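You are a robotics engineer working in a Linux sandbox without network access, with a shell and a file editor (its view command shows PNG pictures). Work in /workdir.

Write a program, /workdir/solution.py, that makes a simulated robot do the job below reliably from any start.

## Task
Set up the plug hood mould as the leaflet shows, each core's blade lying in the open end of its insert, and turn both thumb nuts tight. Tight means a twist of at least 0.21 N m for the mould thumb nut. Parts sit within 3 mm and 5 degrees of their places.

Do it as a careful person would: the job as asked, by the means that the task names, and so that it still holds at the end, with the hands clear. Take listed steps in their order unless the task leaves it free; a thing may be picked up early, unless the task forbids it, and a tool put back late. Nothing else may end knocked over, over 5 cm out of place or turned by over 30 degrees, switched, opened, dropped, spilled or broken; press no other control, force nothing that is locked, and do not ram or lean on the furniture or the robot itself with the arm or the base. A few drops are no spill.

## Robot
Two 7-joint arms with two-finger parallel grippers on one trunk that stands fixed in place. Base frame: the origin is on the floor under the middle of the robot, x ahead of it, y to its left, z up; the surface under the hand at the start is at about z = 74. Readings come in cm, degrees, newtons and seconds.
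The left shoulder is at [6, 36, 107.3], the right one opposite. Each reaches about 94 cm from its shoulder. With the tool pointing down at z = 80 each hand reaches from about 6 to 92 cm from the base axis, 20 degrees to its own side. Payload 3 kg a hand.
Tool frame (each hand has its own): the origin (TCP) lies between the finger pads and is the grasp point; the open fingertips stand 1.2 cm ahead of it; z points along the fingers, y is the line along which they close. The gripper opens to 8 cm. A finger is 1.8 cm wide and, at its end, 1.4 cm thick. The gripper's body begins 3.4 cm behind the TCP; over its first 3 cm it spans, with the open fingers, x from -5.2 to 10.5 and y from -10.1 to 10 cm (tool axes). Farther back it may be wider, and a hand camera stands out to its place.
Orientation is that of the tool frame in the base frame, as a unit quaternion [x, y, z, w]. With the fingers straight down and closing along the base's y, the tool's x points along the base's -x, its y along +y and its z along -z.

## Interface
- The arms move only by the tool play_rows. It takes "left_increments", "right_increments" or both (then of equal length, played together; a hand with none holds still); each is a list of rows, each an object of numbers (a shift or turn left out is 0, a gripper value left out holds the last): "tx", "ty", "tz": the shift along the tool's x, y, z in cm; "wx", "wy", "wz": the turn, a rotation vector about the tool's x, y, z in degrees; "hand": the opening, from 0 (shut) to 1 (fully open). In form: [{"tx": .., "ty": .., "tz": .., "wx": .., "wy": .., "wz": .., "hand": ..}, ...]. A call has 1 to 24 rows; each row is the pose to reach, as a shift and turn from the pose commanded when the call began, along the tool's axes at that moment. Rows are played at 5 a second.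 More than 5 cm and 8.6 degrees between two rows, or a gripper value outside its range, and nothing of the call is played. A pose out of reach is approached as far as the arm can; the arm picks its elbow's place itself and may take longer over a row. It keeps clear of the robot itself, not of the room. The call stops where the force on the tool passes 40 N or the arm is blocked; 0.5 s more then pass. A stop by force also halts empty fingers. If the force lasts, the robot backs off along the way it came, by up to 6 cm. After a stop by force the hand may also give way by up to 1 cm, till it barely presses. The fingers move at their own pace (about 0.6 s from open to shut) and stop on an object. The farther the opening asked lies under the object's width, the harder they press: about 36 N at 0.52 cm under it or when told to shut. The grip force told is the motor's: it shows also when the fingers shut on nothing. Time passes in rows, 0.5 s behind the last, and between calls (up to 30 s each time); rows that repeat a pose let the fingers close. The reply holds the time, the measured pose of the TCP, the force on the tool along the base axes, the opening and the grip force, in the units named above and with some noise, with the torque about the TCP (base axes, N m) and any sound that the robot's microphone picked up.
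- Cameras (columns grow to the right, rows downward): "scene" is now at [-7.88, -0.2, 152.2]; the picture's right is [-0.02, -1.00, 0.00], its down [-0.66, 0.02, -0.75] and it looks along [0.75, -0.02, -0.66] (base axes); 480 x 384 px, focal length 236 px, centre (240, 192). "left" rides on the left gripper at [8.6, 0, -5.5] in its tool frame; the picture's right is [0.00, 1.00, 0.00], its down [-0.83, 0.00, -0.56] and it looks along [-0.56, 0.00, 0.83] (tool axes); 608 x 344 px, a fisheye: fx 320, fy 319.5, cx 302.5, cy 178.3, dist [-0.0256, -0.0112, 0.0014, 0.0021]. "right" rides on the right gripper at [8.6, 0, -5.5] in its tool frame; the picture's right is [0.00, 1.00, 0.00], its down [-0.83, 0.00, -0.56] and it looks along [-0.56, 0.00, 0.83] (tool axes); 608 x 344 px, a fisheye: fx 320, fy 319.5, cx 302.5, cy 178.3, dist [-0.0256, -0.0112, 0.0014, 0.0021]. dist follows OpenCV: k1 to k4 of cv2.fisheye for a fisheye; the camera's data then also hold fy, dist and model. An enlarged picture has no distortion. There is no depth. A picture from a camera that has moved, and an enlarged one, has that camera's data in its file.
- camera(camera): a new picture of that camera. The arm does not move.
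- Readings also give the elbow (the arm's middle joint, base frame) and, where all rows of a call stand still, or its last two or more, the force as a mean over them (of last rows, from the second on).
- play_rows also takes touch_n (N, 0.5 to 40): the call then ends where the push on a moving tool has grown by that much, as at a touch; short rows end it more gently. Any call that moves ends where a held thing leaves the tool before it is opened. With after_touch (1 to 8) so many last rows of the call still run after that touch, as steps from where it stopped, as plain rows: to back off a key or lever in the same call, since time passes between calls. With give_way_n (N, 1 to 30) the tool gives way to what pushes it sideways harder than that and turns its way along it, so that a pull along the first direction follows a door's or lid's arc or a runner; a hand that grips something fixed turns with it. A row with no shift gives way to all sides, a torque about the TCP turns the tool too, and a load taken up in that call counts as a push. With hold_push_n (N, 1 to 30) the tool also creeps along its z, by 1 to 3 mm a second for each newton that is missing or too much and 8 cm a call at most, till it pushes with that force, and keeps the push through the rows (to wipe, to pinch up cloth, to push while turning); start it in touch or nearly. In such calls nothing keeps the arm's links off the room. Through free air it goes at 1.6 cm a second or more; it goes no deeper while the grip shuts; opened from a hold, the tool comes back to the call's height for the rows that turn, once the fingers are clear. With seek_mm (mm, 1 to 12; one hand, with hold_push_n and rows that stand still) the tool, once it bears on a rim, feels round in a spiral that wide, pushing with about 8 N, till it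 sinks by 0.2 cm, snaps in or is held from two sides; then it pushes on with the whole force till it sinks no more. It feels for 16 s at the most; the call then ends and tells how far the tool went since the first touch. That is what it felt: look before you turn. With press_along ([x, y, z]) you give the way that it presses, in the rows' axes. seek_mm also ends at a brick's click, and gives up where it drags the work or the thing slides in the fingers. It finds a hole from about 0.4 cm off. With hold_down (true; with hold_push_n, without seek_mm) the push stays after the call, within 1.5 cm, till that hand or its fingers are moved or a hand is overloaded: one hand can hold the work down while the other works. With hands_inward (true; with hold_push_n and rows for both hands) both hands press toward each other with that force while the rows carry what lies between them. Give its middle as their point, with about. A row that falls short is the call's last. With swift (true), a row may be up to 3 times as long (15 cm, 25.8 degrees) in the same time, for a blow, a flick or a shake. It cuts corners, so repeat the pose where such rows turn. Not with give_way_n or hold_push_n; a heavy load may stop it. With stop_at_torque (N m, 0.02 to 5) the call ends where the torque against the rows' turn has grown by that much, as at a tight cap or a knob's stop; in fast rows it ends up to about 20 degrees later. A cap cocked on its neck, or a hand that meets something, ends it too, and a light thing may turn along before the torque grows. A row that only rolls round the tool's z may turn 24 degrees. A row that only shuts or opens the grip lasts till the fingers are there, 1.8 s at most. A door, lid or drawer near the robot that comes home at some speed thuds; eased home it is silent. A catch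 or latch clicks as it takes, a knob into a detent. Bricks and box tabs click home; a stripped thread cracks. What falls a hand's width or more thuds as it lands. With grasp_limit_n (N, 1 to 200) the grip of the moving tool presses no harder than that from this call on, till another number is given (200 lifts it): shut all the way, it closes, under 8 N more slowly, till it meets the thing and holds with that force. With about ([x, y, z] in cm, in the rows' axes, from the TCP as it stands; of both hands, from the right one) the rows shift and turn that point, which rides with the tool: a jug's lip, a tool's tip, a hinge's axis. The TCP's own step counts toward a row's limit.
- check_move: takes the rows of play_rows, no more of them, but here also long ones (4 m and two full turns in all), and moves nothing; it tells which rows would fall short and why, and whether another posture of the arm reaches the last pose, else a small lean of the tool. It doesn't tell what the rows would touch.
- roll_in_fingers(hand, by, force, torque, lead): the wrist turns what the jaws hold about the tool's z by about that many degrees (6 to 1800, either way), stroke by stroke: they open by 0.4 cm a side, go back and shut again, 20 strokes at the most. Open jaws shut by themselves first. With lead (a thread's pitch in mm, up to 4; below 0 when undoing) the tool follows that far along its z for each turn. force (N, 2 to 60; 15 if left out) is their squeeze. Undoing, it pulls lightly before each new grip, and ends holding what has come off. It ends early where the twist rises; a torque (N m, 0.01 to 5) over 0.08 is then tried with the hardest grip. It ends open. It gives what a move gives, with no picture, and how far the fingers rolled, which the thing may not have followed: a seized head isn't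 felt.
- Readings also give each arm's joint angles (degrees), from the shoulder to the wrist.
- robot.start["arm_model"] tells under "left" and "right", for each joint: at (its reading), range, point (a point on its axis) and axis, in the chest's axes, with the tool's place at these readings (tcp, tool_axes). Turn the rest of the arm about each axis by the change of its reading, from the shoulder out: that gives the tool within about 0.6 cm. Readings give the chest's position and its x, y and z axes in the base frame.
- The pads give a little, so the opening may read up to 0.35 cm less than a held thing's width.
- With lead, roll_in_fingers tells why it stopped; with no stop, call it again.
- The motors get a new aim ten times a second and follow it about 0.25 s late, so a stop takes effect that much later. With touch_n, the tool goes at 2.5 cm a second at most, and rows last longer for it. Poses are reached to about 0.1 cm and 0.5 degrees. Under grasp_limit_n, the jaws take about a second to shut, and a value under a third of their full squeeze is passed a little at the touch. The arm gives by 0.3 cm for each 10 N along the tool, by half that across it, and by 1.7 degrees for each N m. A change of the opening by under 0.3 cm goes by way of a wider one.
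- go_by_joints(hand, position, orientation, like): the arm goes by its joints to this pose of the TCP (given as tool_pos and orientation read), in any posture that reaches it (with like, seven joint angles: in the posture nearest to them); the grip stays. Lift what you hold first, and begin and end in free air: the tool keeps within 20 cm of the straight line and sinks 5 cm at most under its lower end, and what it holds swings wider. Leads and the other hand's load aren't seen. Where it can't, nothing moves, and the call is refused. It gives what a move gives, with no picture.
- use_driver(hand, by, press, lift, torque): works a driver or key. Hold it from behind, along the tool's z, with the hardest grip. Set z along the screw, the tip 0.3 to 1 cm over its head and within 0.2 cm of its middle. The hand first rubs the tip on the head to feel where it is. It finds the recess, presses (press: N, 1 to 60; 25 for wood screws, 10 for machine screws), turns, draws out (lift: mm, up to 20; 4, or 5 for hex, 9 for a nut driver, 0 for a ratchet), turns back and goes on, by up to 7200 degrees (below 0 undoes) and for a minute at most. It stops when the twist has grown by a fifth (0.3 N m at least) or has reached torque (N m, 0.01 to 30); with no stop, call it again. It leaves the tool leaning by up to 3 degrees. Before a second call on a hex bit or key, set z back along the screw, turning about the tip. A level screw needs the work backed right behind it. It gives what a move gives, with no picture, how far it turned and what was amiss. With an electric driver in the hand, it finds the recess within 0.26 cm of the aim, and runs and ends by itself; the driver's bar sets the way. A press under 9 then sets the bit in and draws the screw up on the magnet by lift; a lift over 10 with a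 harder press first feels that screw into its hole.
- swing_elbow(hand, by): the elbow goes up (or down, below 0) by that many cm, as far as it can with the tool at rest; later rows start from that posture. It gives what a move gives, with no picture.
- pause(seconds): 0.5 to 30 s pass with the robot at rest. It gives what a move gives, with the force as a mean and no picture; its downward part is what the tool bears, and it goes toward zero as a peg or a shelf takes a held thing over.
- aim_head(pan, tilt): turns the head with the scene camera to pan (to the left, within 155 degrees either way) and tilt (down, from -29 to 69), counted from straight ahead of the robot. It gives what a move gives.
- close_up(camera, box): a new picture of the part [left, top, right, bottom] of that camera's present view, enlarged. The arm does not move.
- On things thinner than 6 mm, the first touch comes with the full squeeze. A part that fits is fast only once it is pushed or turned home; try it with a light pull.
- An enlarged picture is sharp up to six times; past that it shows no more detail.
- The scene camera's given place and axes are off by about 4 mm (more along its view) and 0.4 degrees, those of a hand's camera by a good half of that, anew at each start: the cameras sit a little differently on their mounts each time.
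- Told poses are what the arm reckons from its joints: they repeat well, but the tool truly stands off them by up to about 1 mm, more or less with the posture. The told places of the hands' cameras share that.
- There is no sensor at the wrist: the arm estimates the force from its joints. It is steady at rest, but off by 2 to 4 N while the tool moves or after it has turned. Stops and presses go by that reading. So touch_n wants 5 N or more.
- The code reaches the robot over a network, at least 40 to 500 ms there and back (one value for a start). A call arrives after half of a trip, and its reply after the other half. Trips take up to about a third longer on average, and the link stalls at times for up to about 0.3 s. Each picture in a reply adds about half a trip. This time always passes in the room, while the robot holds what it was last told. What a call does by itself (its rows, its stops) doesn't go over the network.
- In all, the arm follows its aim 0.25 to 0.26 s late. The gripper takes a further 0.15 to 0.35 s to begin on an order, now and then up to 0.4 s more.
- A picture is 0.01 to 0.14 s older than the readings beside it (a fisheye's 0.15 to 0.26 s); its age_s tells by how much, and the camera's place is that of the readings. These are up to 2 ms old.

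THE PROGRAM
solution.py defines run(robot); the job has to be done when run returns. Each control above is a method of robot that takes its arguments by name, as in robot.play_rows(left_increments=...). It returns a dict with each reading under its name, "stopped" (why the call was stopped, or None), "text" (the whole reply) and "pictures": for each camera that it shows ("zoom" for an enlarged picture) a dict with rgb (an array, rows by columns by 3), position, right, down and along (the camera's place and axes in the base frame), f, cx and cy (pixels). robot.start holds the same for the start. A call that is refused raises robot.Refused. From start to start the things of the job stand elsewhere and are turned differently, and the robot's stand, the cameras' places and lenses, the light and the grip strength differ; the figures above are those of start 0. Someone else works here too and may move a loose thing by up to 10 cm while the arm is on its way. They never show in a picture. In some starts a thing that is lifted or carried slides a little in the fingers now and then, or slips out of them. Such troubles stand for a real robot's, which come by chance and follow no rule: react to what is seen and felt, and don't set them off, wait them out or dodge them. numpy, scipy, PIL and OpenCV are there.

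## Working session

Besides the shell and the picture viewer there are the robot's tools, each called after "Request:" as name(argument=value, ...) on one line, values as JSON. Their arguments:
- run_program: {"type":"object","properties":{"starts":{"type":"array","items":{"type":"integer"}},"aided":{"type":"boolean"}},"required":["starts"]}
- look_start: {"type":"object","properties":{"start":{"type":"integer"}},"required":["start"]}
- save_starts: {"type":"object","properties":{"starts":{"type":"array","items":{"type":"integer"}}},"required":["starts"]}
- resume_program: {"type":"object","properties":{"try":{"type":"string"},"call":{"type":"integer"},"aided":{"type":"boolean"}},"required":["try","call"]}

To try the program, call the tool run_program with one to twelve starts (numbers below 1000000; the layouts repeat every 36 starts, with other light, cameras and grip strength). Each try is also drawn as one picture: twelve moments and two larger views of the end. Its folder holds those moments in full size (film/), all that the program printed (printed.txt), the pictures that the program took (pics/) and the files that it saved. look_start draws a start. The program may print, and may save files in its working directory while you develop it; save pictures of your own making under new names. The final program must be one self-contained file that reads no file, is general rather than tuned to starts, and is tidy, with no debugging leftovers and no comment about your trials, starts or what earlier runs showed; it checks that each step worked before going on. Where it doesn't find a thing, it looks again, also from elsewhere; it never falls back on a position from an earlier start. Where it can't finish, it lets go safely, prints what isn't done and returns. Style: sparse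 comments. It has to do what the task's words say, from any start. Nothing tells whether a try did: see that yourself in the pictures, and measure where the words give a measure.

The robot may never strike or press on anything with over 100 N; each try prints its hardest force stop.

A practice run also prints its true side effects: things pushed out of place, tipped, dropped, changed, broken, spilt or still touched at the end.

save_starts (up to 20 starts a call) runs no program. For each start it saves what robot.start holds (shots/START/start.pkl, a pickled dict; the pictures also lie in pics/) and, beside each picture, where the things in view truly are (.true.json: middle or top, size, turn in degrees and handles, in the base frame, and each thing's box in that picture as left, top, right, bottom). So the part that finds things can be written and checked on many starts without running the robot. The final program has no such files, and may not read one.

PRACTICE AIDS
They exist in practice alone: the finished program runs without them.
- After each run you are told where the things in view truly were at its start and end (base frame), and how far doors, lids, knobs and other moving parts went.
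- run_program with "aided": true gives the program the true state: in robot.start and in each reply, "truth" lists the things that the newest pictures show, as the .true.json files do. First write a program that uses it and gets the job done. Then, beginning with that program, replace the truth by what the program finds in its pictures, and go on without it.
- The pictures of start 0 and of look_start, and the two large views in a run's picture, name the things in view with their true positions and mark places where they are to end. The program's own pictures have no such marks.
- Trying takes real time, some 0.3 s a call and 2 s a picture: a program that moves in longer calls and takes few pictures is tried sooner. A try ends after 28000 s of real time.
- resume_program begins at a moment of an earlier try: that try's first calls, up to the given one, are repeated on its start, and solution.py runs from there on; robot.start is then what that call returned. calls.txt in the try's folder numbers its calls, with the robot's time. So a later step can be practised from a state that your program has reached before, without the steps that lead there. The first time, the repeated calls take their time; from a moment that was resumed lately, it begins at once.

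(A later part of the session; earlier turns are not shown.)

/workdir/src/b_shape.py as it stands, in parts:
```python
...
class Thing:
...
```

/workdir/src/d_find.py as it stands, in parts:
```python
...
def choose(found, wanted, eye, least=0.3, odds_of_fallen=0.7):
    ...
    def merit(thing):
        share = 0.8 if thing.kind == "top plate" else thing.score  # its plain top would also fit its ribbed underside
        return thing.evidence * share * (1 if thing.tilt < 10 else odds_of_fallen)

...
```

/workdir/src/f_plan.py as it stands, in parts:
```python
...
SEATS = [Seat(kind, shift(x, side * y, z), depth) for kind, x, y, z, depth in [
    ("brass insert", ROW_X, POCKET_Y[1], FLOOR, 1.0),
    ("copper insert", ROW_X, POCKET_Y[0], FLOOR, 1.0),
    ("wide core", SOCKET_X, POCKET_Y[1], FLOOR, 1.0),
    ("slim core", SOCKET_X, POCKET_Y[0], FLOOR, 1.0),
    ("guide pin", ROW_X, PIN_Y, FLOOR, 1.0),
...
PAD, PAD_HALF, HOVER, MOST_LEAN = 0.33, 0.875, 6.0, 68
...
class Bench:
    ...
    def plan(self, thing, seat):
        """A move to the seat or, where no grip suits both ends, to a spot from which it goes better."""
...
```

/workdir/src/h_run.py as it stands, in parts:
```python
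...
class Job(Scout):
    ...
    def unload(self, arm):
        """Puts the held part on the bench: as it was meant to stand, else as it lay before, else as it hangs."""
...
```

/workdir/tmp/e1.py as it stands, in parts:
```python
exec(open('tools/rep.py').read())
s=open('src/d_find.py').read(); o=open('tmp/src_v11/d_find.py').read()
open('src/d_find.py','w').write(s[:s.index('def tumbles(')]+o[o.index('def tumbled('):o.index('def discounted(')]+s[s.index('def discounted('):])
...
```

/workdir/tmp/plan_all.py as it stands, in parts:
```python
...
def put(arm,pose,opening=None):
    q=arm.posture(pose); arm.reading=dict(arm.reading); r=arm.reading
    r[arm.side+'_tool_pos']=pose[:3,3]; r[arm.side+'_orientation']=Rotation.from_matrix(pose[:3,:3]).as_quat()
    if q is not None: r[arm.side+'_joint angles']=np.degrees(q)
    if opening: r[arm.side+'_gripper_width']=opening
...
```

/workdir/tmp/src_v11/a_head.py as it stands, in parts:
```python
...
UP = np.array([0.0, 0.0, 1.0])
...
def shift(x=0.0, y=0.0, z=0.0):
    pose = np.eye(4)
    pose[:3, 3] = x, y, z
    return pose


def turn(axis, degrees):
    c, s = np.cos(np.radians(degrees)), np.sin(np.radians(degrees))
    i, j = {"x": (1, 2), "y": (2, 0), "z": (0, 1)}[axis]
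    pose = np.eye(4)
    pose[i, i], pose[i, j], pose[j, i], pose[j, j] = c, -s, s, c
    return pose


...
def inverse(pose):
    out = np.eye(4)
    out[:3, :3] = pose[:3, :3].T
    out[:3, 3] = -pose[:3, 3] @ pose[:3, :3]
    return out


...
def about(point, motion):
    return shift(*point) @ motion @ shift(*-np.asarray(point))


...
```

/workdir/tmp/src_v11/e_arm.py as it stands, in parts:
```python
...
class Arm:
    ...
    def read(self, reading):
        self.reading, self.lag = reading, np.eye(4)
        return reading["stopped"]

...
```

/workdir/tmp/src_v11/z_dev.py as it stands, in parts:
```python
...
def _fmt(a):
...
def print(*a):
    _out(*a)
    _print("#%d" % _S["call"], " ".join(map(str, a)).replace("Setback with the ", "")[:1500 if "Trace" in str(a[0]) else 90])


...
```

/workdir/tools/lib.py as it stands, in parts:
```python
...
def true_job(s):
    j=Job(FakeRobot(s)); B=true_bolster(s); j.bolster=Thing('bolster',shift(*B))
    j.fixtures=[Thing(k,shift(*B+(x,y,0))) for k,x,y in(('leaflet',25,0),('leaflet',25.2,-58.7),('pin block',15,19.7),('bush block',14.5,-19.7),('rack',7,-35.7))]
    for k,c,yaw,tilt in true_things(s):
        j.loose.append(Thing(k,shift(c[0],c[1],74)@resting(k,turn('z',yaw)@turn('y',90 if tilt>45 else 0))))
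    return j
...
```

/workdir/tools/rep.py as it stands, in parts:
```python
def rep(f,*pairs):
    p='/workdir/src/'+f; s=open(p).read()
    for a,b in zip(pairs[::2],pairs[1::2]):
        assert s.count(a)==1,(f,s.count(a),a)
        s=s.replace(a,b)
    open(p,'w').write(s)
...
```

```bash
cd /workdir; cat src/g_job.py
```

```text
# ---------------------------------------------------------------- looking round

LOOKALIKES = {"brass insert": "copper insert", "copper insert": "brass insert", "wide core": "slim core",
              "slim core": "wide core", "thumb nut": "sprue bush", "sprue bush": "thumb nut"}


def flattened(thing, level):
    return Thing(thing.kind, shift(*thing.pose[:2, 3], level) @ turn("z", heading(thing.pose)), thing.score)


class Scout(Bench):
    """Moves the hands about and finds the things."""

    def __init__(self, robot):
        super().__init__([Arm(robot, "left"), Arm(robot, "right")])
        self.robot, self.head_mend, self.bound_for = robot, None, None
        self.load = None  # the held part, posed in the tool's frame
        self.inspected, self.decoys, self.lost_at = [], [], None

    def travel(self, arm, goal, opening=None):
        if self.active not in (None, arm):
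            self.park()
        self.active, self.bound_for = arm, goal
        near = np.vstack([fingers(arm.opening)[::3], fingers(opening or arm.opening)[1::3]])
        if self.load:
            near = np.vstack([near, self.load.outline])
        stopped = arm.play(self.route(arm, goal, near) + [goal] * 2, opening)
        distance, angle = separation(arm.pose, goal)
        if stopped or distance > 1 or angle > 5:
            raise Setback(stopped or "the arm fell short")
        arm.raise_elbow()

    def park(self):
        arm = self.active
        if not arm:
            return
        try:
            self.travel(arm, arm.home)
        except Setback:
            arm.feel(shift(z=max(arm.home[2, 3] - arm.pose[2, 3], 0)) @ arm.pose, 0.5, 15)
        if separation(arm.pose, arm.home)[0] > 3 or abs(arm.joints[2]) > 0.8:
            arm.unwind()
        self.active = None

    def overview(self):
        lens = self.robot.start["pictures"]["scene"]
        size = np.array(lens["rgb"].shape[1::-1]) * lens["f"] / 1060
        middles = grid([0, -0.95, 0.95], [-0.46, 0.47]) * size + (lens["cx"], lens["cy"])
        boxes = [np.r_[at - size / 2, at + size / 2].tolist() for at in middles]
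        return stitch([self.robot.close_up(camera="scene", box=box)["pictures"]["zoom"] for box in boxes])

    def begin(self):
        """Finds the bolster, calibrates the three cameras on it, and then finds the parts."""
        self.park()
        for arm in self.arms:
            arm.play(between(arm.pose, arm.home, 4))
        self.robot.aim_head(pan=(0, 12, -12)[len(self.setbacks) % 3], tilt=46)
        picture = self.overview()
        view, ahead = View(picture), np.array([66, 0, self.level])
        sighting = (find_fixture(view, "bolster", range(-30, 31, 2), ahead, (24, 36), rise=0.5)
                    or find_fixture(view, "bolster", range(0, 360, 2), ahead, (36, 60), rise=0.5))
        if not sighting:
            raise Setback("the bolster is not in sight")
        self.bolster = flattened(sighting, self.level)
        self.map_fixtures(view)
        places = {arm: self.calibrate_hand(arm) for arm in self.arms[::-1]}
        middle = np.mean(list(places.values()), axis=0)
        for arm, place in places.items():
            arm.offset = arm.offset + middle - place
        self.level, self.bolster = middle[2], Thing("bolster", shift(*middle) @ turn("z", heading(self.bolster.pose)))
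        self.head_mend, _ = calibrate([view], [sighting], self.bolster, [0.4, 0.4, 0.6] + [0.007] * 3, [0.03] * 3 + [1e-3] * 3)
        self.survey(picture)

    def calibrate_hand(self, arm):
        """Learns how the hand's camera truly sits by looking at the bolster from all round. Gives where that is."""
        views, sightings = [], []
        for yaw, pitch, distance in ((-50, 0, 19), (0, 0, 18), (60, -15, 21), (120, 25, 17)):
            middle = carry(self.bolster.pose, (0, 2 * arm.sign, SLAB_TOP))
            self.travel(arm, arm.facing(middle, distance, -arm.sign * yaw, pitch), 8)
            view = arm.look(middle, 14)
            sighting = find_fixture(view, "bolster", heading(self.bolster.pose) + np.arange(-2, 3), self.bolster.pose[:3, 3],
                                    (2.5, 2.5), rise=0.3, lean=0.005)
            if sighting:
                views.append(view)
                sightings.append(sighting)
                self.bolster = flattened(sighting, self.level)
        if len(views) < 3:
            raise Setback(f"the {arm.side} hand's camera does not make out the bolster")
        arm.mend, bolster = calibrate(views, sightings, self.bolster, [0.25] * 3 + [0.005] * 3, [1, 1, 0.07, 1e-3, 1e-3, 0.05])
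        self.bolster = flattened(bolster, self.level)
        return bolster.pose[:3, 3]

    def map_fixtures(self, view):
        self.fixtures = find_leaflets(view, self.bolster)
        for kind, askew, side, half in (("rack", 18, -5, 48), ("press", 18, -62, 24), ("pin block", 90, -5, 48), ("bush block", 45, -5, 48)):
            found = find_fixture(view, kind, heading(self.bolster.pose) + np.arange(-askew, askew + 1, 3),
                                 carry(self.bolster.pose, (8, side, 0)), (24, half), self.standing, 0.44)
            self.fixtures += [found] if found else []

    def follow_bolster(self, view):
        stayed = settle([view], self.bolster, self.seated)
        guesses = scan(view, "bolster", attitudes_of("bolster"), self.bolster.pose[:3, 3], (12, 12))
        best = best_of([stayed] + [settle([view], guess, reaches=COARSE) for guess in best_of(guesses, 4)], 1)[0]
        distance, angle = separation(best.pose, self.bolster.pose)
        if best.score > 0.3 and (distance > 0.25 or angle > 1):
            self.bolster = flattened(best, self.level)

    def guesses(self, view, kind, rests, centre, half, known, anywhere=False):
        """Where a part may be on the bench or, if anywhere, also on top of the other things or in a seat."""
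        surfaces = [(centre, half)]
        for thing in known if anywhere else ():
            if thing.kind in DECKS:
                surfaces.append((np.r_[thing.middle[:2], thing.low[2] + DECKS[thing.kind]], (thing.high - thing.low)[:2] / 2))
        found = [thing for at, extent in surfaces for thing in candidates(view, kind, rests, at, extent, known)]
        found += self.lodged([view], kind, known) if anywhere else []
        if anywhere and kind == "top plate":
            found += self.propped(view, known)
        elif anywhere and np.linalg.norm(view.eye - self.bolster.middle) < 40:
            heights = (SLAB_TOP + 1.2, PLATE_TOP + 0.9)[:1 + (kind in ("sprue bush", "thumb nut"))]
            for spot in carry(self.bolster.pose, grid([0], [-8, 0, 8], heights)):
                found += tumbled([view], kind, spot, 4.5, known)
        for pin in [pin for pin in found if not self.perched(pin)] if anywhere and kind == "guide pin" else ():
            pin.score, pin.evidence = (pin.score, pin.evidence) + glint(view, pin) * np.array([0.25, 2])
        found = [thing for thing in discounted([view], found, known)
                 if (convincing(thing) or not self.perched(thing) and kind != "top plate")
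                 and all(other.gap(thing.middle[None], 1) > 0.5 for other in known if other.kind == "leaflet")
                 and any(np.hypot(*(thing.middle - arm.pivots[0])[:2]) < 92 for arm in self.arms)]
        for thing in found:
            strikes = sum(np.linalg.norm(thing.middle - decoy) < 1.2 for decoy in self.decoys)
            thing.score, thing.evidence = thing.score * 0.78 ** strikes, thing.evidence * 0.6 ** strikes
        return found

    def lodged(self, views, kind, known):
        """Fitted guesses for a part that has dropped into one of the empty seats."""
        things = [settle(views, Thing(kind, self.bolster.pose @ seat.pose), known) for seat in SEATS[len(self.done):]
                  if seat.kind == kind or seat.kind == LOOKALIKES.get(kind) and kind not in ROUND]
        return things + [settle(views, thing, known) for thing in reversals(things)]

    def propped(self, view, known):
        """Fitted guesses for a top plate that has fallen onto the mould and leans on it."""
        slides = np.outer(np.arange(-40, 41) * 0.25, self.bolster.pose[:3, 1])
        return [settle([view], guess, known, rise=0.03, lean=0.02) for poses in np.array_split(propped_poses(self.done), 24)
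                for guess in sweep(view, "top plate", self.bolster.pose @ poses, slides, 0.2)]

    def survey(self, picture, fallen=None):
        """Lists the loose parts. One kind of them may have fallen and lie anyhow."""
        view = View(picture, self.head_mend)
        self.follow_bolster(view)
        self.map_fixtures(view)
        trail = [thing.middle for thing in self.loose if thing.kind == fallen and thing.score > 0.48]
        checks = [(thing, settle([view], thing, self.standing)) for thing in self.loose if thing in self.inspected]
        self.loose = [thing for thing, seen in checks if seen.score > 0.4 and separation(thing.pose, seen.pose)[0] < 0.5]
        wanted = Counter(PARTS) - Counter(thing.kind for thing in self.done + self.loose)
        centre, found = carry(self.bolster.pose, (-2, 0, 0)), []
        for kind in wanted:
            rests = RESTS[kind][:None if kind == fallen else 2 if kind in ("guide pin", "sprue bush") else 1]
            found += self.guesses(view, kind, rests, centre, (36, 42), self.standing + self.loose, kind == fallen)
        for thing in found if self.lost_at is not None else ():
            if thing.kind == fallen and all(np.linalg.norm(thing.middle - at) > 1.5 for at in trail):
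                odds = 1 - 0.3 * ramp(np.hypot(*(thing.middle - self.lost_at)[:2]), 15, 30)
                thing.score, thing.evidence = thing.score * odds, thing.evidence * odds
        self.loose += choose(found, wanted, view.eye)
        note("survey", self.fixtures, view=view, things=self.loose + self.standing)

    def peer(self, arm, poses, point, span):
        """Looks at the point from the first of the poses that the hand can take with ease. Gives the view or None."""
        for pose in poses:
            joints = arm.posture(pose)
            if joints is not None and (self.room(pose, fingers(8), arm.links(joints), self.others(None)) > 0.9 * ROOMY).all():
                self.travel(arm, pose, 8)
                return arm.look(point, span)
        return None

    def search(self, kind, near):
        """Looks the bench over with the hands' cameras, from the point near outward."""
        spots = carry(self.bolster.pose, grid([-20, -2, 14], [-26, -9, 9, 27], [0]))
        for spot in [np.r_[near[:2], self.level]] + sorted(spots, key=lambda at: np.linalg.norm(at - near)):
            arm = self.arms[int(spot[1] < 0)]
            view = self.peer(arm, [arm.facing(spot, distance, 0, pitch) for distance in (23, 30) for pitch in (25, 10, -5)], spot, 15)
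            found = self.guesses(view, kind, RESTS[kind], spot, (12, 12), self.others(None), True) if view else []
            if any(self.inspect(arm, thing) for thing in found and choose(found, PARTS, view.eye, 0.36)):
                return True
        return False

    def look_around(self, arm, thing, view):
        """The view and up to two more of the thing, from other sides."""
        def novelty(pose):
            way = (pose @ arm.mount)[:3, 3] - thing.middle
            apart = min(35, *(angle_between(way, view.eye - thing.middle) for view in views))
            return apart - 0.3 * angle_between(way, UP) - np.linalg.norm(way) - separation(arm.pose, pose)[1] / 40

        views, hover, opening = [view], self.bound_for, arm.opening
        poses = [arm.facing(thing.middle, *stance) for stance in grid([17, 22], range(-120, 121, 30), [25, 10, -5])]
        poses = [pose for pose in poses if not self.screened(arm, pose, thing)]
        for _ in range(2):
            views += filter(None, [self.peer(arm, sorted(poses, key=novelty, reverse=True), thing.middle, 6.5)])
        self.travel(arm, hover, opening)
        return views

    def recognise(self, views, thing):
        """What close views show where the thing was seen, the most plausible first."""
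        blockers, askew = self.standing, self.perched(thing)
        spots = [np.r_[thing.middle[:2], level] for level in (self.level, thing.low[2])[:1 + askew]]
        decks = [other for other in self.loose if other.kind in DECKS]
        found = [settle(views, guess, blockers, rise=0.05)
                 for kind in {thing.kind, LOOKALIKES.get(thing.kind, thing.kind)} for rest in RESTS[kind] for spot in spots for view in views
                 for guess in clear_of(self.fixtures + self.seated + decks + [self.bolster] * (spot is spots[0]),
                                       sweep_around(view, kind, attitudes_of(kind, rest), spot, 3, 0.15, 4), 2)]
        found += [settle(views, guess, blockers, rise=0.05) for guess in reversals(found)]
        found.append(settle(views, thing, blockers, (0.15, 0.1, 0.08), 0.05))
        if askew:
            found += [settle(views, guess, blockers, rise=0.15, lean=0.1) for guess in best_of(found, 3) + [thing]]
            found += self.lodged(views, thing.kind, blockers)
        if thing.kind == "top plate" and self.bolster.gap(thing.middle[None], 3) < 3:
            found += self.propped(views[0], blockers)
        if len(views) > 1:
            found += tumbled(views, thing.kind, thing.middle, 3, blockers + self.loose)
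            found += [settle(views, guess, blockers, COARSE, 0.4, 0.03) for rise in (0.8, 1.6, 2.4)
                      for guess in sweep_around(views[0], thing.kind, [thing.pose], UP * rise, 3.6, 0.2)]
        found = discounted(views, found, blockers + decks)
        for pin in found if thing.kind == "guide pin" else ():
            if pin.tilt > 10:
                pin.score = np.mean([pin_score(view, pin, blockers) for view in views])
            if agree(pin, thing):
                pin.score += 0.12  # it mirrors the mat and is faint, but two sightings agree
                pin.evidence += 0.6 * (pin.tilt < 10)
        found = [guess for guess in found if convincing(guess) or agree(guess, thing) and guess.evidence > 3.8]
        return choose(found, PARTS, views[0].eye, 0.45 if len(views) == 1 else 0.4, 1)

    def inspect(self, arm, thing):
        """Takes a close look at a loose part, from several sides if it is hard to make out. Gives it as seen, or None."""
        def own(things):
            things = [new for new in things if new.kind == thing.kind]
            return min(things, key=lambda new: any(agree(new, other) for other in self.loose), default=None)

        self.loose = [other for other in self.loose if other is not thing]
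        view = arm.look(thing.middle, min(thing.shape.radius + 3.5, 11))
        seen = self.recognise([view], thing)
        best = own(seen) or next(iter(seen), None)
        if thing.kind != "top plate" and (not best or best.score < 0.55 or self.perched(best)):
            seen = self.recognise(self.look_around(arm, thing, view), thing)
        best = own(seen)
        for new in seen[:1] + [best] * bool(best):
            self.loose = [other for other in self.loose if other is not new and not overlap(other, new)] + [new]
            self.inspected.append(new)
        if best:
            self.refine_neighbours(view, best)
        else:
            self.decoys.append(thing.middle)
        return best

    def refine_neighbours(self, view, thing):
        """Places what stands beside the thing more exactly than the head's camera could."""
        def refined(other):
            if other in self.inspected or other.kind in ("rack", "press", "leaflet") or other.gap(thing.middle[None], 6) >= 6:
                return other
            seen = settle([view], other, [one for one in self.others(None) if one is not other], COARSE[1:], 0.05)
            return seen if seen.score > 0.55 and convincing(seen) and np.less(separation(seen.pose, other.pose), (0.6, 5)).all() else other

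        self.fixtures, self.loose = [refined(other) for other in self.fixtures], [refined(other) for other in self.loose]

    def regard_load(self, arm, view, blockers, spins=()):
        """Notes how the part sits in the fingers, where it may have slid, or spun as they closed."""
        kind, tool = self.load.kind, arm.pose

        def fitted(pose, spread):
            def moved(x):
                return tool @ about(UP * PAD, twist(x)) @ inverse(tool) @ pose

            x = adjust(lambda x: [(view, SHAPES[kind], inverse(view.pose) @ moved(x), blockers)], spread, (0.3, 0.2, 0.12, 0.07))
            return Thing(kind, moved(x), support(view, Thing(kind, moved(x)), blockers)[0])

        stayed = fitted(tool @ self.load.pose, [0.08, 0.08, 0.06, 0.008, 0.01, 0.008])
        turned = [tool @ about(UP * PAD, turn("y", angle)) @ self.load.pose for angle in range(-30, 31, 3)]
        turned += [about(carry(tool, UP * PAD), turn("z", angle)) @ tool @ self.load.pose for angle in spins]
        slides = grid(np.arange(-9, 10) * 0.1, [0], np.arange(-9, 10) * 0.1) @ tool[:3, :3].T
        guesses = best_of([guess for pose in turned for guess in sweep(view, kind, [pose], slides, 0.1)], 4) + [stayed]
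        slid = best_of([fitted(guess.pose, [0.3, 0.08, 0.3, 0.01, 0.04, 0.01]) for guess in guesses], 1)[0]
        doubt = angle_between(slid.pose[:3, 2], stayed.pose[:3, 2]) / 250
        best = slid if slid.score - doubt > max(1.15 * stayed.score + 0.04, 0.48) else stayed
        note("load", inverse(tool) @ stayed.pose @ inverse(self.load.pose), stayed.score, "slid" + "!" * (best is slid),
             inverse(tool) @ slid.pose @ inverse(self.load.pose), slid.score, best, view=view, things=[best])
        if best.score > 0.3:
            self.load = Thing(kind, inverse(tool) @ best.pose)
        return best.score

    def locate_mould(self, view, seat, part):
        """The pose of the bolster as the picture shows it round the seat, or None."""
        mould = [self.bolster] + self.seated
        base = mould.pop(-1 if seat.kind == "sprue bush" else 0)
        spot, blockers = carry(self.bolster.pose @ seat.pose, UP * seat.depth), mould + [part]

        def score(x):
            return support(view, Thing(base.kind, about(spot, twist(x)) @ base.pose), blockers)[0]

        def fitted(start):
            return adjust(lambda x: [(view, base.shape, inverse(view.pose) @ about(spot, twist(x)) @ base.pose, blockers)],
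                          [0.2, 0.2, 0.06, 0.002, 0.002, 0.006], (0.35, 0.25, 0.15, 0.1, 0.07), start)

        x, slides = fitted(np.zeros(6)), np.arange(-7, 8) * 0.1
        if score(x) < 0.62:
            x = max(x, fitted(max(grid(slides, slides, [0], [0], [0], [0]), key=score)), key=score)
        note("aim", twist(x), np.array([score(x), 1]), view=view, things=[blockers[-1], Thing(base.kind, about(spot, twist(x)) @ base.pose)])
        return about(spot, twist(x * (1, 1, 1, 0, 0, 1))) @ self.bolster.pose if score(x) > 0.38 else None

    def aim(self, arm, seat):
        """Looks at the held part and its seat together. Gives the pose of the bolster as this hand sees it."""
        def part():
            return Thing(seat.kind, arm.pose @ self.load.pose) if self.load else self.due

        view = arm.look(carry(part().pose, (0, 0, 0.3)), 7)
        if self.load and self.regard_load(arm, view, [self.bolster] + self.seated) < 0.3:
            raise Setback(f"the {seat.kind} sits badly in the fingers")
        mould = self.locate_mould(view, seat, part())
        if mould is None and seat.kind == "top plate":
            arm.glide(shift(*-5 * self.bolster.pose[:3, 0]) @ arm.pose, 1)  # the plate itself may block the view
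            mould = self.locate_mould(arm.look(self.due.middle, 8), seat, part())
        if mould is None:
            raise Setback("the bolster is not where it was seen")
        return mould

    def view_seat(self, arm, seat):
        """Looks at a part that was let go in its seat. Gives whether it sits there, and the part as seen, if at all."""
        expected, blockers = self.due, [self.bolster] + self.seated
        view = arm.look(expected.middle, min(expected.shape.radius + 3, 11))
        mould = self.locate_mould(view, seat, expected)
        if mould is not None:
            expected = Thing(seat.kind, mould @ seat.pose)
        there = settle([view], expected, blockers, (0.2, 0.12, 0.08))
        astray = [settle([view], Thing(seat.kind, shift(z=rise) @ expected.pose), blockers, rise=0.1, lean=0.05) for rise in (0.5, 1)]
        astray = [thing for thing in astray if np.linalg.norm(np.cross(thing.middle - there.middle, unit(there.middle - view.eye))) > 0.2]
        astray += [settle([view], thing, blockers) for thing in reversals([there])]
        best = max([there] + astray, key=lambda thing: thing.score * (1.15 if thing is there else 1))
        note("seat", there, there.middle - expected.middle, astray, view=view, things=[best])
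        if best.score < 0.25:
            return False, None
        return best is there and np.linalg.norm(there.middle - expected.middle) < min(0.27, there.score - 0.33), best
```

```bash
cd /workdir; cat src/e_arm.py; cat tmp/plan_all.py; cat tools/rep.py; cat tmp/mv.py
```

```text
# ---------------------------------------------------------------- arms

def hull_points(boxes, spacing):
    clouds = []
    for box in np.reshape(boxes, (-1, 3, 2)):
        points = grid(*[np.linspace(a, b, int(np.ceil((b - a) / spacing)) + 1) for a, b in box])
        clouds.append(points[(np.isclose(points, box[:, 0]) | np.isclose(points, box[:, 1])).any(1)])
    return np.vstack(clouds)


DOWN = turn("y", 180)
FINGER = hull_points([-0.9, 0.9, 0, 1, -3.4, 1.2], 0.35)
FINGER[:, 1] *= np.interp(FINGER[:, 2], [-2.3, -0.55, 1.2], [2.6, 1.5, 1.42])
HAND = np.vstack([hull_points([[-2, 2, -10.1, 10.1, -10.7, -3.4], [-5.2, -2, -1.6, 1.6, -8, -4.2], [2, 8, -1.2, 1.2, -10, -7.2],
                               [-3.3, 3.3, 4, 9.3, -14, -10.5], [0, 0, -10.3, -4.5, -12.3, -11.4]], 0.9),
                  carry(shift(9.2, 0, -6.6) @ turn("y", -34), hull_points([-1.42, 1.42] * 3, 0.75)),
                  *[carry(turn("z", angle), grid([4.6], [0], range(-27, -10))) for angle in range(0, 360, 12)]])
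LINK_RADIUS = 5.9
ROW_KEYS = ("tx", "ty", "tz", "wx", "wy", "wz")
SHAPES["palm"] = Shape().box(-2.1, 2.1, -10.1, 10.1, -10, -3.3, edges=False)
SHAPES["finger"] = Shape().solid(FINGER[FINGER[:, 2] > -0.6]).solid(FINGER[FINGER[:, 2] < -0.4])


def fingers(opening):
    one = FINGER + (0, opening / 2, 0)
    return np.vstack([one, one * (1, -1, 1)])


def between(start, end, stride, degrees=8.0, roll=None):
    """Evenly spaced poses up to end. roll says roughly how far the tool turns about its z on the way."""
    step = inverse(start) @ end
    lean = swing(UP, step[:3, 2])
    spin = heading(twist(np.r_[0, 0, 0, -lean]) @ step)
    if roll is not None:
        spin = roll + wrap(spin - roll)
    angle = abs(spin) + np.degrees(np.linalg.norm(lean))
    count = int(np.ceil(max(np.linalg.norm(step[:3, 3]) / stride, angle / degrees, 1e-6)))
    return [start @ twist(np.r_[step[:3, 3], lean] * t) @ turn("z", spin * t) for t in np.arange(1, count + 1) / count]


class Arm:
    def __init__(self, robot, side):
        self.robot, self.side, self.sign = robot, side, 1 if side == "left" else -1
        self.reading, self.mend, self.offset = robot.start, np.eye(4), np.zeros(3)
        self.lag = np.eye(4)  # from the measured pose to the commanded one, from which rows count
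        self.mount = inverse(self.pose) @ told_pose(robot.start["pictures"][side])
        self.lens = robot.start["pictures"][side]
        model, chest = robot.start["arm_model"][side], shift(*robot.start["chest position"])
        chest[:3, :3] = np.transpose(robot.start["chest axes"])
        self.pivots, self.axes = carry(chest, model["point"]), unit(np.array(model["axis"]) @ chest[:3, :3].T)
        self.zero, self.tool = np.radians(model["at"]), self.pose
        self.low, self.high = np.radians(np.transpose(model["range"]) + [[5], [-5]])
        self.low[3] = np.radians(41)  # the arm is straight before the elbow reaches its stop
        self.home = shift(36, 48 * self.sign, 106) @ DOWN

    @property
    def pose(self):
        pose = shift(*self.reading[self.side + "_tool_pos"] + self.offset)
        pose[:3, :3] = Rotation.from_quat(self.reading[self.side + "_orientation"]).as_matrix()
        return pose

    @property
    def opening(self):
        return self.reading[self.side + "_gripper_width"]

    @property
    def squeeze(self):
        return self.reading[self.side + "_gripper_force"]

    @property
    def jaws(self):
        sides = [self.pose @ turn("z", angle) @ shift(y=self.opening / 2) for angle in (0, 180)]
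        return [Thing("palm", self.pose)] + [Thing("finger", pose) for pose in sides]

    @property
    def joints(self):
        return np.radians(self.reading[self.side + "_joint angles"])

    def chain(self, joints):
        frames = [np.eye(4)]
        for pivot, axis, angle in zip(self.pivots, self.axes, joints - self.zero):
            motion = twist([0, 0, 0, *axis * angle])
            motion[:3, 3] = pivot - motion[:3, :3] @ pivot
            frames.append(frames[-1] @ motion)
        turns, places = np.array(frames[:7])[:, :3, :3], np.array(frames[:7])[:, :3, 3]
        return frames[7] @ self.tool, (turns @ self.pivots[..., None])[..., 0] + places, (turns @ self.axes[..., None])[..., 0]

    def reaches(self, poses):
        """A quick test: whether the wrist can be near enough to the shoulder."""
        way = poses[..., :3, 3] - 20.7 * poses[..., :3, 2] - self.pivots[0]
        along = (way * poses[..., :3, 2]).sum(-1)
        return np.hypot(along, np.sqrt((way ** 2).sum(-1) - along ** 2) - 8.8) < 71.5

    def posture(self, pose, joints=None):
        """Joint angles that reach the pose, or None: those that follow from the given ones, else with the elbow up."""
        way = pose[:3, 3] - 20.7 * pose[:3, 2] - self.pivots[0]
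        if not self.reaches(pose):
            return None
        following = joints is not None
        if not following:
            bearing = np.degrees(np.arctan2(way[1], way[0]))
            yaw = heading(twist(np.r_[0, 0, 0, swing(pose[:3, 2], -UP)]) @ pose @ DOWN)
            out = np.hypot(*way[:2]) - 55
            joints = np.radians([-self.sign * bearing, 20 + 1.4 * out, 0, 125 - 2 * out, 0, 35,
                                 wrap(self.sign * (yaw - bearing) + 45) - 45])
        ease = np.ones(7) if following else np.array([1, 1, 0.25, 1, 0.6, 1, 1])
        for _ in range(16):
            tool, pivots, axes = self.chain(joints)
            error = np.r_[(pose[:3, 3] - tool[:3, 3]) / 30, cv2.Rodrigues(pose[:3, :3] @ tool[:3, :3].T)[0].ravel()]
            if np.linalg.norm(error) < 0.004:
                return joints if following or abs(joints[2]) < 1.3 else None
            rates = np.c_[np.cross(axes, tool[:3, 3] - pivots) / 30, axes].T * ease
            step = ease * (rates.T @ np.linalg.solve(rates @ rates.T + 2e-4 * np.eye(6), error))
            joints = np.clip(joints + step / max(1, 2.5 * np.abs(step).max()), self.low, self.high)
            if following:
                ease[(joints == self.low) | (joints == self.high)] = 0.03
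        return None

    def strain(self, joints):
        margin = np.degrees(np.minimum(joints - self.low, self.high - joints))
        return np.maximum(1 - margin / 25, 0).sum() * 0.5 + 0.3 * (joints[2] ** 2 + 0.3 * joints[4] ** 2)

    def links(self, joints):
        """Centres of balls that cover the wrist and the forearm."""
        tool, pivots, axes = self.chain(joints)
        wrist, elbow, bulge = pivots[4], pivots[3], -7.5 * self.sign * axes[5]
        return np.vstack([0.6 * wrist + 0.4 * carry(tool, (0, 0, -20.7)), np.linspace(wrist, elbow, 10),
                          np.linspace(wrist + bulge, (wrist + elbow + bulge) / 2, 5)])

    def read(self, reading):
        self.reading, self.lag = reading, np.eye(4)
        return reading["stopped"]

    def send(self, steps, opening=None, **options):
        grip = {} if opening is None else {"hand": float(min(opening / 8, 1))}
        rows = [dict(zip(ROW_KEYS, np.r_[step[:3], np.degrees(step[3:])].tolist()), **grip) for step in steps]
        aim = self.pose @ self.lag @ twist(steps[-1])
        stopped = self.read(self.robot.play_rows(**{self.side + "_increments": rows}, **options))
        lag, way = untwist(inverse(self.pose) @ aim), unit(steps[-1][:3] - steps[0][:3])
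        if stopped:
            lag[:3] -= way * (lag[:3] @ way)
        if np.linalg.norm(lag[:3]) < 0.3 and np.linalg.norm(lag[3:]) < 0.02:
            self.lag = twist(0.85 * lag)
        return stopped

    def play(self, poses, opening=None, **options):
        """Follows the poses. Returns why it stopped short, or None."""
        for first in range(0, len(poses), 20):
            origin = inverse(self.pose @ self.lag)
            if self.send([untwist(origin @ pose) for pose in poses[first:first + 20]], opening, **options):
                return self.reading["stopped"]
        return None

    def rest(self):
        self.send(np.zeros((3, 6)))

    def raise_elbow(self):
        if abs(np.sin(self.joints[1]) * np.sin(self.joints[2])) > 0.36:
            self.read(self.robot.swing_elbow(hand=self.side, by=20))

    def unwind(self):
        self.read(self.robot.go_by_joints(hand=self.side, position=self.home[:3, 3].tolist(), orientation=[0, 1, 0, 0],
                                          like=np.degrees(self.posture(self.home)).tolist()))

    def glide(self, goal, stride=1.5):
        stopped = self.play(between(self.pose, goal, stride) + [goal])
        if stopped:
            raise Setback(stopped)

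    def feel(self, goal, stride, force=7):
        """Moves toward the goal until it meets something."""
        return self.play(between(self.pose, goal, stride), touch_n=force)

    def lower(self, goal, within):
        """Feels its way straight down onto the goal. Gives how far short it stops."""
        for _ in range(2):
            short = self.pose[2, 3] - goal[2, 3]
            if short > within:
                self.play([shift(z=z) @ goal for z in np.arange(short - 0.04, -0.26, -0.12)], touch_n=7)
        return self.pose[2, 3] - goal[2, 3]

    def set_opening(self, opening):
        for _ in range(3):
            if not self.send(np.zeros((1, 6)), opening):
                return

    def roll(self, degrees, opening, stride=23.9):
        angles = np.linspace(0, degrees, int(abs(degrees) / stride) + 2)
        if self.send([untwist(turn("z", angle)) for angle in angles], opening):
            raise Setback(self.reading["stopped"])

    def roll_to_middle(self):
        """The roll about the tool's z that brings the last joint to the middle of its range."""
        return self.sign * np.degrees(self.joints[6] - (self.low[6] + self.high[6]) / 2)

    def turn_until(self, torque):
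        """Screws on for a turn at the most. Tells whether the twist rose to the torque."""
        stopped = self.read(self.robot.roll_in_fingers(hand=self.side, by=360, force=60, torque=torque, lead=10 * THREAD_PITCH))
        return "twist" in (stopped or "")

    def facing(self, point, distance, yaw, pitch):
        """The pose of the tool in which its camera looks at the point."""
        attitude = turn("z", yaw) @ DOWN @ turn("y", pitch)
        return shift(*point - carry(attitude @ self.mount, UP * distance)) @ attitude

    def look(self, point, span):
        """An enlarged view of what lies within span of the point."""
        local = carry(inverse(self.pose @ self.mount), point)
        size = np.array(self.lens["rgb"].shape[1::-1])
        centre = unit(local[:2]) * self.lens["f"] * np.radians(angle_between(local, UP)) + (self.lens["cx"], self.lens["cy"])
        wide = np.clip(self.lens["f"] * span / max(local[2], 1), 60, 280)
        centre = np.clip(centre, (wide, 30), size - (wide, 30))
        half = np.minimum(wide, np.minimum(centre, size - centre))
        picture = self.robot.close_up(camera=self.side, box=np.r_[centre - half, centre + half].tolist())["pictures"]["zoom"]
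        return View(dict(picture, position=picture["position"] + self.offset), self.mend, self.jaws)


exec(open('/workdir/tools/lib.py').read())
def put(arm,pose,opening=None):
    q=arm.posture(pose); arm.reading=dict(arm.reading); r=arm.reading
    r[arm.side+'_tool_pos']=pose[:3,3]; r[arm.side+'_orientation']=Rotation.from_matrix(pose[:3,:3]).as_quat()
    if q is not None: r[arm.side+'_joint angles']=np.degrees(q)
    if opening: r[arm.side+'_gripper_width']=opening
def play(arm,poses,opening=None,**k):
    Z.append(max(p[2,3] for p in poses)-max(poses[0][2,3],poses[-1][2,3])); put(arm,poses[-1],opening)
Arm.play=play
for s in eval(sys.argv[1]):
    j=true_job(s); t0=time.time(); out=[]
    for a in j.arms: put(a,a.home)
    for seat in SEATS:
        for n in range(4):
            ms=[(j.plan(t,seat),t) for t in j.loose if t.kind==seat.kind]
            if not any(m for m,t in ms):
                print(s,'NO PLAN',_fmt(ms[0][1])); j.loose.remove(ms[0][1]); break
            m=min([m for m,t in ms if m],key=lambda m:m.cost); Z=[]; err=''
            try: j.travel(m.arm,shift(z=HOVER)@m.pick,5)
            except Setback as e: err+=' TO PICK: %s'%e
            put(m.arm,shift(z=3)@m.pick,m.hold.width); j.active=m.arm; j.loose.remove(m.thing); j.load=Thing(seat.kind,inverse(m.hold.pose))
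            try: j.travel(m.arm,shift(z=1 if m.way!="seat" else seat.depth+.9)@m.target@m.hold.pose)
            except Setback as e: err+=' TO SEAT: %s'%e
            j.load=None; put(m.arm,shift(z=HOVER)@m.target@m.hold.pose,m.release)
            if len(sys.argv)>2 or m.cost>2.5 or err or max(Z+[0])>9: print(s,_fmt(m.thing)[:-11],_fmt(m),np.round(Z),err)
            if m.way=="seat": break
            j.loose.append(Thing(seat.kind,m.target))
        j.done.append(seat)
    print(s,'time %.0f'%(time.time()-t0),flush=True)
def rep(f,*pairs):
    p='/workdir/src/'+f; s=open(p).read()
    for a,b in zip(pairs[::2],pairs[1::2]):
        assert s.count(a)==1,(f,s.count(a),a)
        s=s.replace(a,b)
    open(p,'w').write(s)
def span(f,a,b,new):
    p='/workdir/src/'+f; s=open(p).read(); i=s.index(a); j=s.index(b,i+1) if b else len(s)
    open(p,'w').write(s[:i]+new+s[j:])
exec(open('tools/lib.py').read())
CASES=[('031_start237','copper insert',(83,85,90,95,102)),('031_start242','copper insert',(107,109,114,124)),('031_start244','copper insert',(104,109,114,124)),
('031_start243','copper insert',(181,183,185)),('031_start240','sprue bush',(392,397,402)),('031_start241','guide pin',(255,257,259)),('031_start238','copper insert',(248,250,252))]
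def getview(run,c):
    j=restore(run,c); arm=j.arms[j.log[c-1][1]['camera']=='right']; p=picture(run,c)
    _S['truth']=j.log[c-1][2].get('truth') or []
    v=View(dict(p,position=p['position']+arm.offset),arm.mend); v.jaws=arm.jaws
    return j,arm,v
if __name__=='__main__':
    ims=[]
    for run,kind,calls in CASES:
        j,arm,v=getview(run,calls[0]); 
        t=max([t for t in _S['truth'] if NAMES.get(t['name'])==kind],key=lambda t:t['tilt'])
        row=[]
        for c in calls[:3]:
            j,arm,v=getview(run,c); u=v.project(np.array(t['centre'])).astype(int)+100
            im=np.pad(draw(v,[]),((100,100),(100,100),(0,0)))
            u=np.clip(u,80,np.array(im.shape[1::-1])-80)
            row.append(cv2.resize(im[u[1]-80:u[1]+80,u[0]-80:u[0]+80],None,fx=1.6,fy=1.6))
        ims.append(np.vstack(row))
    cv2.imwrite('tmp/p.png',np.hstack(ims))
```

```bash
cd /workdir; cp -r src tmp/src_v12
cat tools/lib.py | head -80
python3 - <<'P'
exec(open('tools/rep.py').read())
rep('d_find.py','''        share = 0.8 if thing.kind == "top plate" else thing.score  # its plain top would also fit its ribbed underside
''','''        share = thing.score
        if thing.kind == "top plate":  # its plain top would also fit its ribbed underside
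            share = max(other.score for other in found if other.kind == thing.kind and np.linalg.norm(other.middle - thing.middle) < 1)
''')
P
tools/build.sh dev
```

```text
import pickle,sys,time,glob,json
sys.path.insert(0,'/workdir/tools')
for _f in sorted(glob.glob('/workdir/src/[a-y]_*.py')): exec(compile(open(_f).read(),_f,'exec'))
from mont import mont
from layouts import truth
np.set_printoptions(precision=2,suppress=True,linewidth=200)
NAMES={'brass cavity insert':'brass insert','copper cavity insert':'copper insert','wide core pin':'wide core','slim core pin':'slim core','guide pin':'guide pin','mould top plate':'top plate','sprue bush':'sprue bush','mould thumb nut':'thumb nut'}
def true_things(s):
    return [(NAMES[t['name']],np.array(t['centre']),t['yaw']+90,t['tilt']) for t in truth(s%36) if t['name'] in NAMES]
def true_bolster(s):
    T=truth(s%36)
    for n,d in(('mould bolster',(0,0)),('guide rod',(9.5,-32.9)),('return spring',(3,-32.9)),('nylon spacer',(-3,-32.9))):
        c=[t['centre'] for t in T if t['name']==n]
        if c: c=max(c,key=lambda c:c[1]); return np.array([c[0]-d[0],c[1]-d[1],74.])
def draw(view,things,im=None,col=(0,255,0),label=True):
    if im is None: im=(255*(np.clip(view.rgb[:,:,::-1],0,255)/255.)**.75).astype(np.uint8).copy()
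    for t in things:
        for u in np.round(traced(view,t.shape,inverse(view.pose)@t.pose)[1]).astype(int): im[u[1],u[0]]=col
        u=view.project(t.middle).astype(int)
        if label: cv2.putText(im,'%s %.2f'%(t.kind[:5],t.score),(int(u[0])-25,int(u[1])-22),0,0.4,(0,255,255),1)
    return im
def old_mosaic(s):
    V=pickle.load(open(f'/workdir/runs/008_start{s}/survey.pkl','rb')); I=[p['rgb'].astype(np.float32) for p in V]
    def g(a,b): return np.median((a.sum(1)+1)/(b.sum(1)+1))
    I[1]*=g(I[4][0],I[1][-1]); I[0]*=g(I[1][:,0],I[0][:,-1]); I[2]*=g(I[1][:,-1],I[2][:,0]); I[3]*=g(I[4][:,0],I[3][:,-1]); I[5]*=g(I[4][:,-1],I[5][:,0])
    return dict(V[0],rgb=np.vstack([np.hstack(I[:3]),np.hstack(I[3:])]))
def note(*a,**k): pass
exec(open('/workdir/src/z_dev.py').read().split('_print = print')[0])
class FakeRobot:
    Refused=RuntimeError
    def __init__(s,n): s.start=pickle.load(open(f'/workdir/shots/{n}/start.pkl','rb'))
def true_job(s):
    j=Job(FakeRobot(s)); B=true_bolster(s); j.bolster=Thing('bolster',shift(*B))
    j.fixtures=[Thing(k,shift(*B+(x,y,0))) for k,x,y in(('leaflet',25,0),('leaflet',25.2,-58.7),('pin block',15,19.7),('bush block',14.5,-19.7),('rack',7,-35.7))]
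    for k,c,yaw,tilt in true_things(s):
        j.loose.append(Thing(k,shift(c[0],c[1],74)@resting(k,turn('z',yaw)@turn('y',90 if tilt>45 else 0))))
    return j
def restore(run,call):
    """Job as it was at the last saved state before call, with the readings of that call."""
    start,log=pickle.load(open(f'/workdir/runs/{run}/log.pkl','rb'))
    r=FakeRobot(0); r.start=start; j=Job(r)
    f=[f for f in sorted(glob.glob(f'/workdir/runs/{run}/state_*.pkl')) if int(f[-7:-4])<=call][-1]; st=pickle.load(open(f,'rb'))
    for a,m,o in zip(j.arms,st['mend'],st.get('offset',np.zeros((2,3)))):
        a.mend=m; a.offset=o; a.reading=[l[2] for l in log[:call] if 'left_tool_pos' in l[2]][-1]
    j.head_mend,j.level,j.bolster=st['head'],st['level'],Thing('bolster',st['bolster'])
    j.fixtures,j.loose=[Thing(*t) for t in st['fixtures']],[Thing(*t) for t in st['loose']]
    j.done,j.active=SEATS[:st['done']],next((a for a in j.arms if a.side==st['active']),None); j.log=log
    return j
_LOGS={}
def runlog(run):
    if run not in _LOGS: _LOGS[run]=pickle.load(open(f'/workdir/runs/{run}/log.pkl','rb'))[1]
    return _LOGS[run]
def picture(run,call):
    log=runlog(run); n=sum('zoom' in l[3] for l in log[:call])
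    f=sorted(glob.glob(f'/workdir/runs/{run}/pics/*_zoom.png'),key=lambda f:int(f.split('/')[-1].split('_')[0]))[n-1-sum('zoom' in l[3] for l in log)]
    return dict(log[call-1][3]['zoom'],rgb=cv2.imread(f)[:,:,::-1])
2204 lines
```

```bash
cd /workdir; cat > tmp/t_unload.py <<'P'
exec(open('/workdir/tmp/plan_all.py').read().split('for s in eval')[0])
rng=np.random.default_rng(int(sys.argv[2]))
Arm.look=lambda *a:None
Job.regard_load=lambda *a:1
Arm.set_opening=lambda arm,o: put(arm,arm.pose,o)
for s in eval(sys.argv[1]):
    j=true_job(s); t0=time.time(); Z=[]
    for a in j.arms: put(a,a.home)
    for seat in SEATS:
        ms=[m for m in (j.plan(t,seat) for t in j.loose if t.kind==seat.kind) if m]
        m=min(ms,key=lambda m:m.cost); j.loose.remove(m.thing)
        if m.way in('seat','shift'):
          for slide in (0,rng.choice([-40,-25,25,40])):
            j.move,j.fumbles,j.active=m,0,m.arm
            put(m.arm,shift(z=seat.depth+4.5)@m.target@m.hold.pose,m.hold.width)
            j.load=Thing(seat.kind,about(UP*PAD,turn('y',slide*(0.3 if seat.kind=='top plate' else 1)))@inverse(m.hold.pose)); n=len(j.loose); t1=time.time()
            try:
                j.unload(m.arm); r='placed '+_fmt(j.loose[-1]) if len(j.loose)>n else 'LAST RESORT'
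            except Setback as e: r='SETBACK %s'%e
            del j.loose[n:]
            if 'placed' not in r or 't0' not in r: print(s,seat.kind,m.way,slide,r,'%.1f'%(time.time()-t1),flush=True)
        j.load=None; j.done.append(seat)
    print(s,'time',time.time()-t0,flush=True)
P
export OMP_NUM_THREADS=1; (timeout 200 python3 tmp/t_unload.py "[6,7,9,25]" 0 > tmp/o1.txt 2>&1 &) ; timeout 200 python3 tmp/plan_all.py "[6,9,13,29,33]" > tmp/o2.txt 2>&1; sleep 5; cat tmp/o1.txt tmp/o2.txt | cut -c1-220
```

```text
6 sprue bush shift 0 placed sprue bush[ 45.   -13.    75.39] h-49 t90 s0.00 e0.0 0.1
6 sprue bush shift 40 placed sprue bush[ 45.  -13.   75.8] h-166 t145 s0.00 e0.0 0.4
6 time 15.307201147079468
7 time 22.47478985786438
9 time 13.095748901367188
25 guide pin shift 0 placed guide pin[45.   -1.   76.15] h-15 t8 s0.00 e0.0 0.2
25 guide pin shift -25 placed guide pin[45.   -1.   74.66] h165 t92 s0.00 e0.0 0.4
25 time 13.478501319885254
6 brass insert[66.6 10.8 75. ] h-94 t0 Move(right c2.95 w4.0 hc0.6 open5.4/5.2 pick y-4 l0 end y90 l0 SEAT sl0 at[0.  0.  2.1]) [0. 4.] 
6 sprue bush[ 74.1  -37.9   75.39] h-91 t90 Move(right c4.74 w2.8 hc0.0 open5.0/4.0 pick y-91 l15 end y-166 l15 SHIFT sl0 at[0.  0.  2.1]) [0. 1.] 
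6 sprue bush[ 45.   -17.    75.39] h-49 t90 Move(left c7.43 w2.8 hc0.1 open5.0/4.0 pick y14 l30 end y15 l53 SHIFT sl0 at[0.1 0.  2.1]) [0. 0. 1.] 
6 thumb nut[ 82.1  -11.4   74.78] h-96 t0 Move(right c3.34 w3.0 hc0.0 open5.2/4.2 pick y0 l8 end y0 l8 SHIFT sl0 at[0.  0.  1.4]) [0. 0. 3.] 
6 thumb nut[81.4  -0.5  74.78] h-143 t0 Move(right c4.12 w3.0 hc0.0 open5.2/4.2 pick y-165 l15 end y180 l15 SHIFT sl0 at[0.  0.  1.4]) [0. 3.] 
6 time 16
9 copper insert[52.4  9.8 75. ] h-177 t0 Move(left c2.72 w4.0 hc0.7 open6.2/5.2 pick y93 l7 end y-90 l7 SEAT sl0 at[0.  0.  2.2]) [0. 0.] 
9 time 11
13 wide core[ 88.3 -37.   75.6] h149 t0 Move(right c7.19 w2.2 hc2.9 open4.4/4.4 pick y173 l7 end y173 l7 DRAG sl0 at[3. 0. 2.]) [0. 5.] 
13 thumb nut[83.6  21.5  74.78] h141 t0 Move(left c3.31 w3.0 hc0.0 open5.2/4.2 pick y-0 l0 end y0 l0 SHIFT sl0 at[0.  0.  1.4]) [0. 0. 0.] 
13 thumb nut[80.9   0.4  74.78] h-58 t0 Move(right c3.88 w3.0 hc0.0 open5.2/4.2 pick y30 l15 end y0 l15 SHIFT sl0 at[0.  0.  1.4]) [0. 4.] 
13 time 18
29 guide pin[77.9 23.2 74.6] h-73 t90 Move(left c7.04 w1.2 hc2.2 open3.4/2.4 pick y107 l23 end y77 l23 SHIFT sl0 at[0.7 0.  2.8]) [0. 0.] 
29 guide pin[50.   3.  74.6] h14 t90 Move(right c9.93 w1.2 hc2.0 open3.4/2.4 pick y77 l30 end y90 l60 SHIFT sl0 at[0.8 0.  2.8]) [0. 0. 1.] 
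29 top plate[79.5 -1.8 74.8] h0 t0 Move(right c4.17 w4.4 hc0.1 open6.6/5.6 pick y90 l15 end y90 l15 SHIFT sl0 at[0.  0.1 1.4]) [0. 3.] 
29 sprue bush[86.3   3.8  75.22] h47 t0 Move(left c5.00 w2.8 hc0.5 open5.0/4.0 pick y165 l30 end y150 l30 SEAT sl0 at[0.  0.  2.5]) [0. 0. 1.] 
29 thumb nut[90.3  25.8  74.78] h-124 t0 Move(left c4.77 w3.0 hc0.0 open5.2/4.2 pick y-0 l23 end y150 l23 SHIFT sl0 at[0.  0.  1.5]) [0. 0. 2.] 
29 time 11
33 guide pin[88.3 -9.4 76.1] h-121 t0 Move(right c3.94 w1.2 hc0.0 open3.4/2.4 pick y-165 l30 end y-90 l30 SEAT sl0 at[0.  0.  2.8]) [0. 0. 0.] 
33 time 7
```

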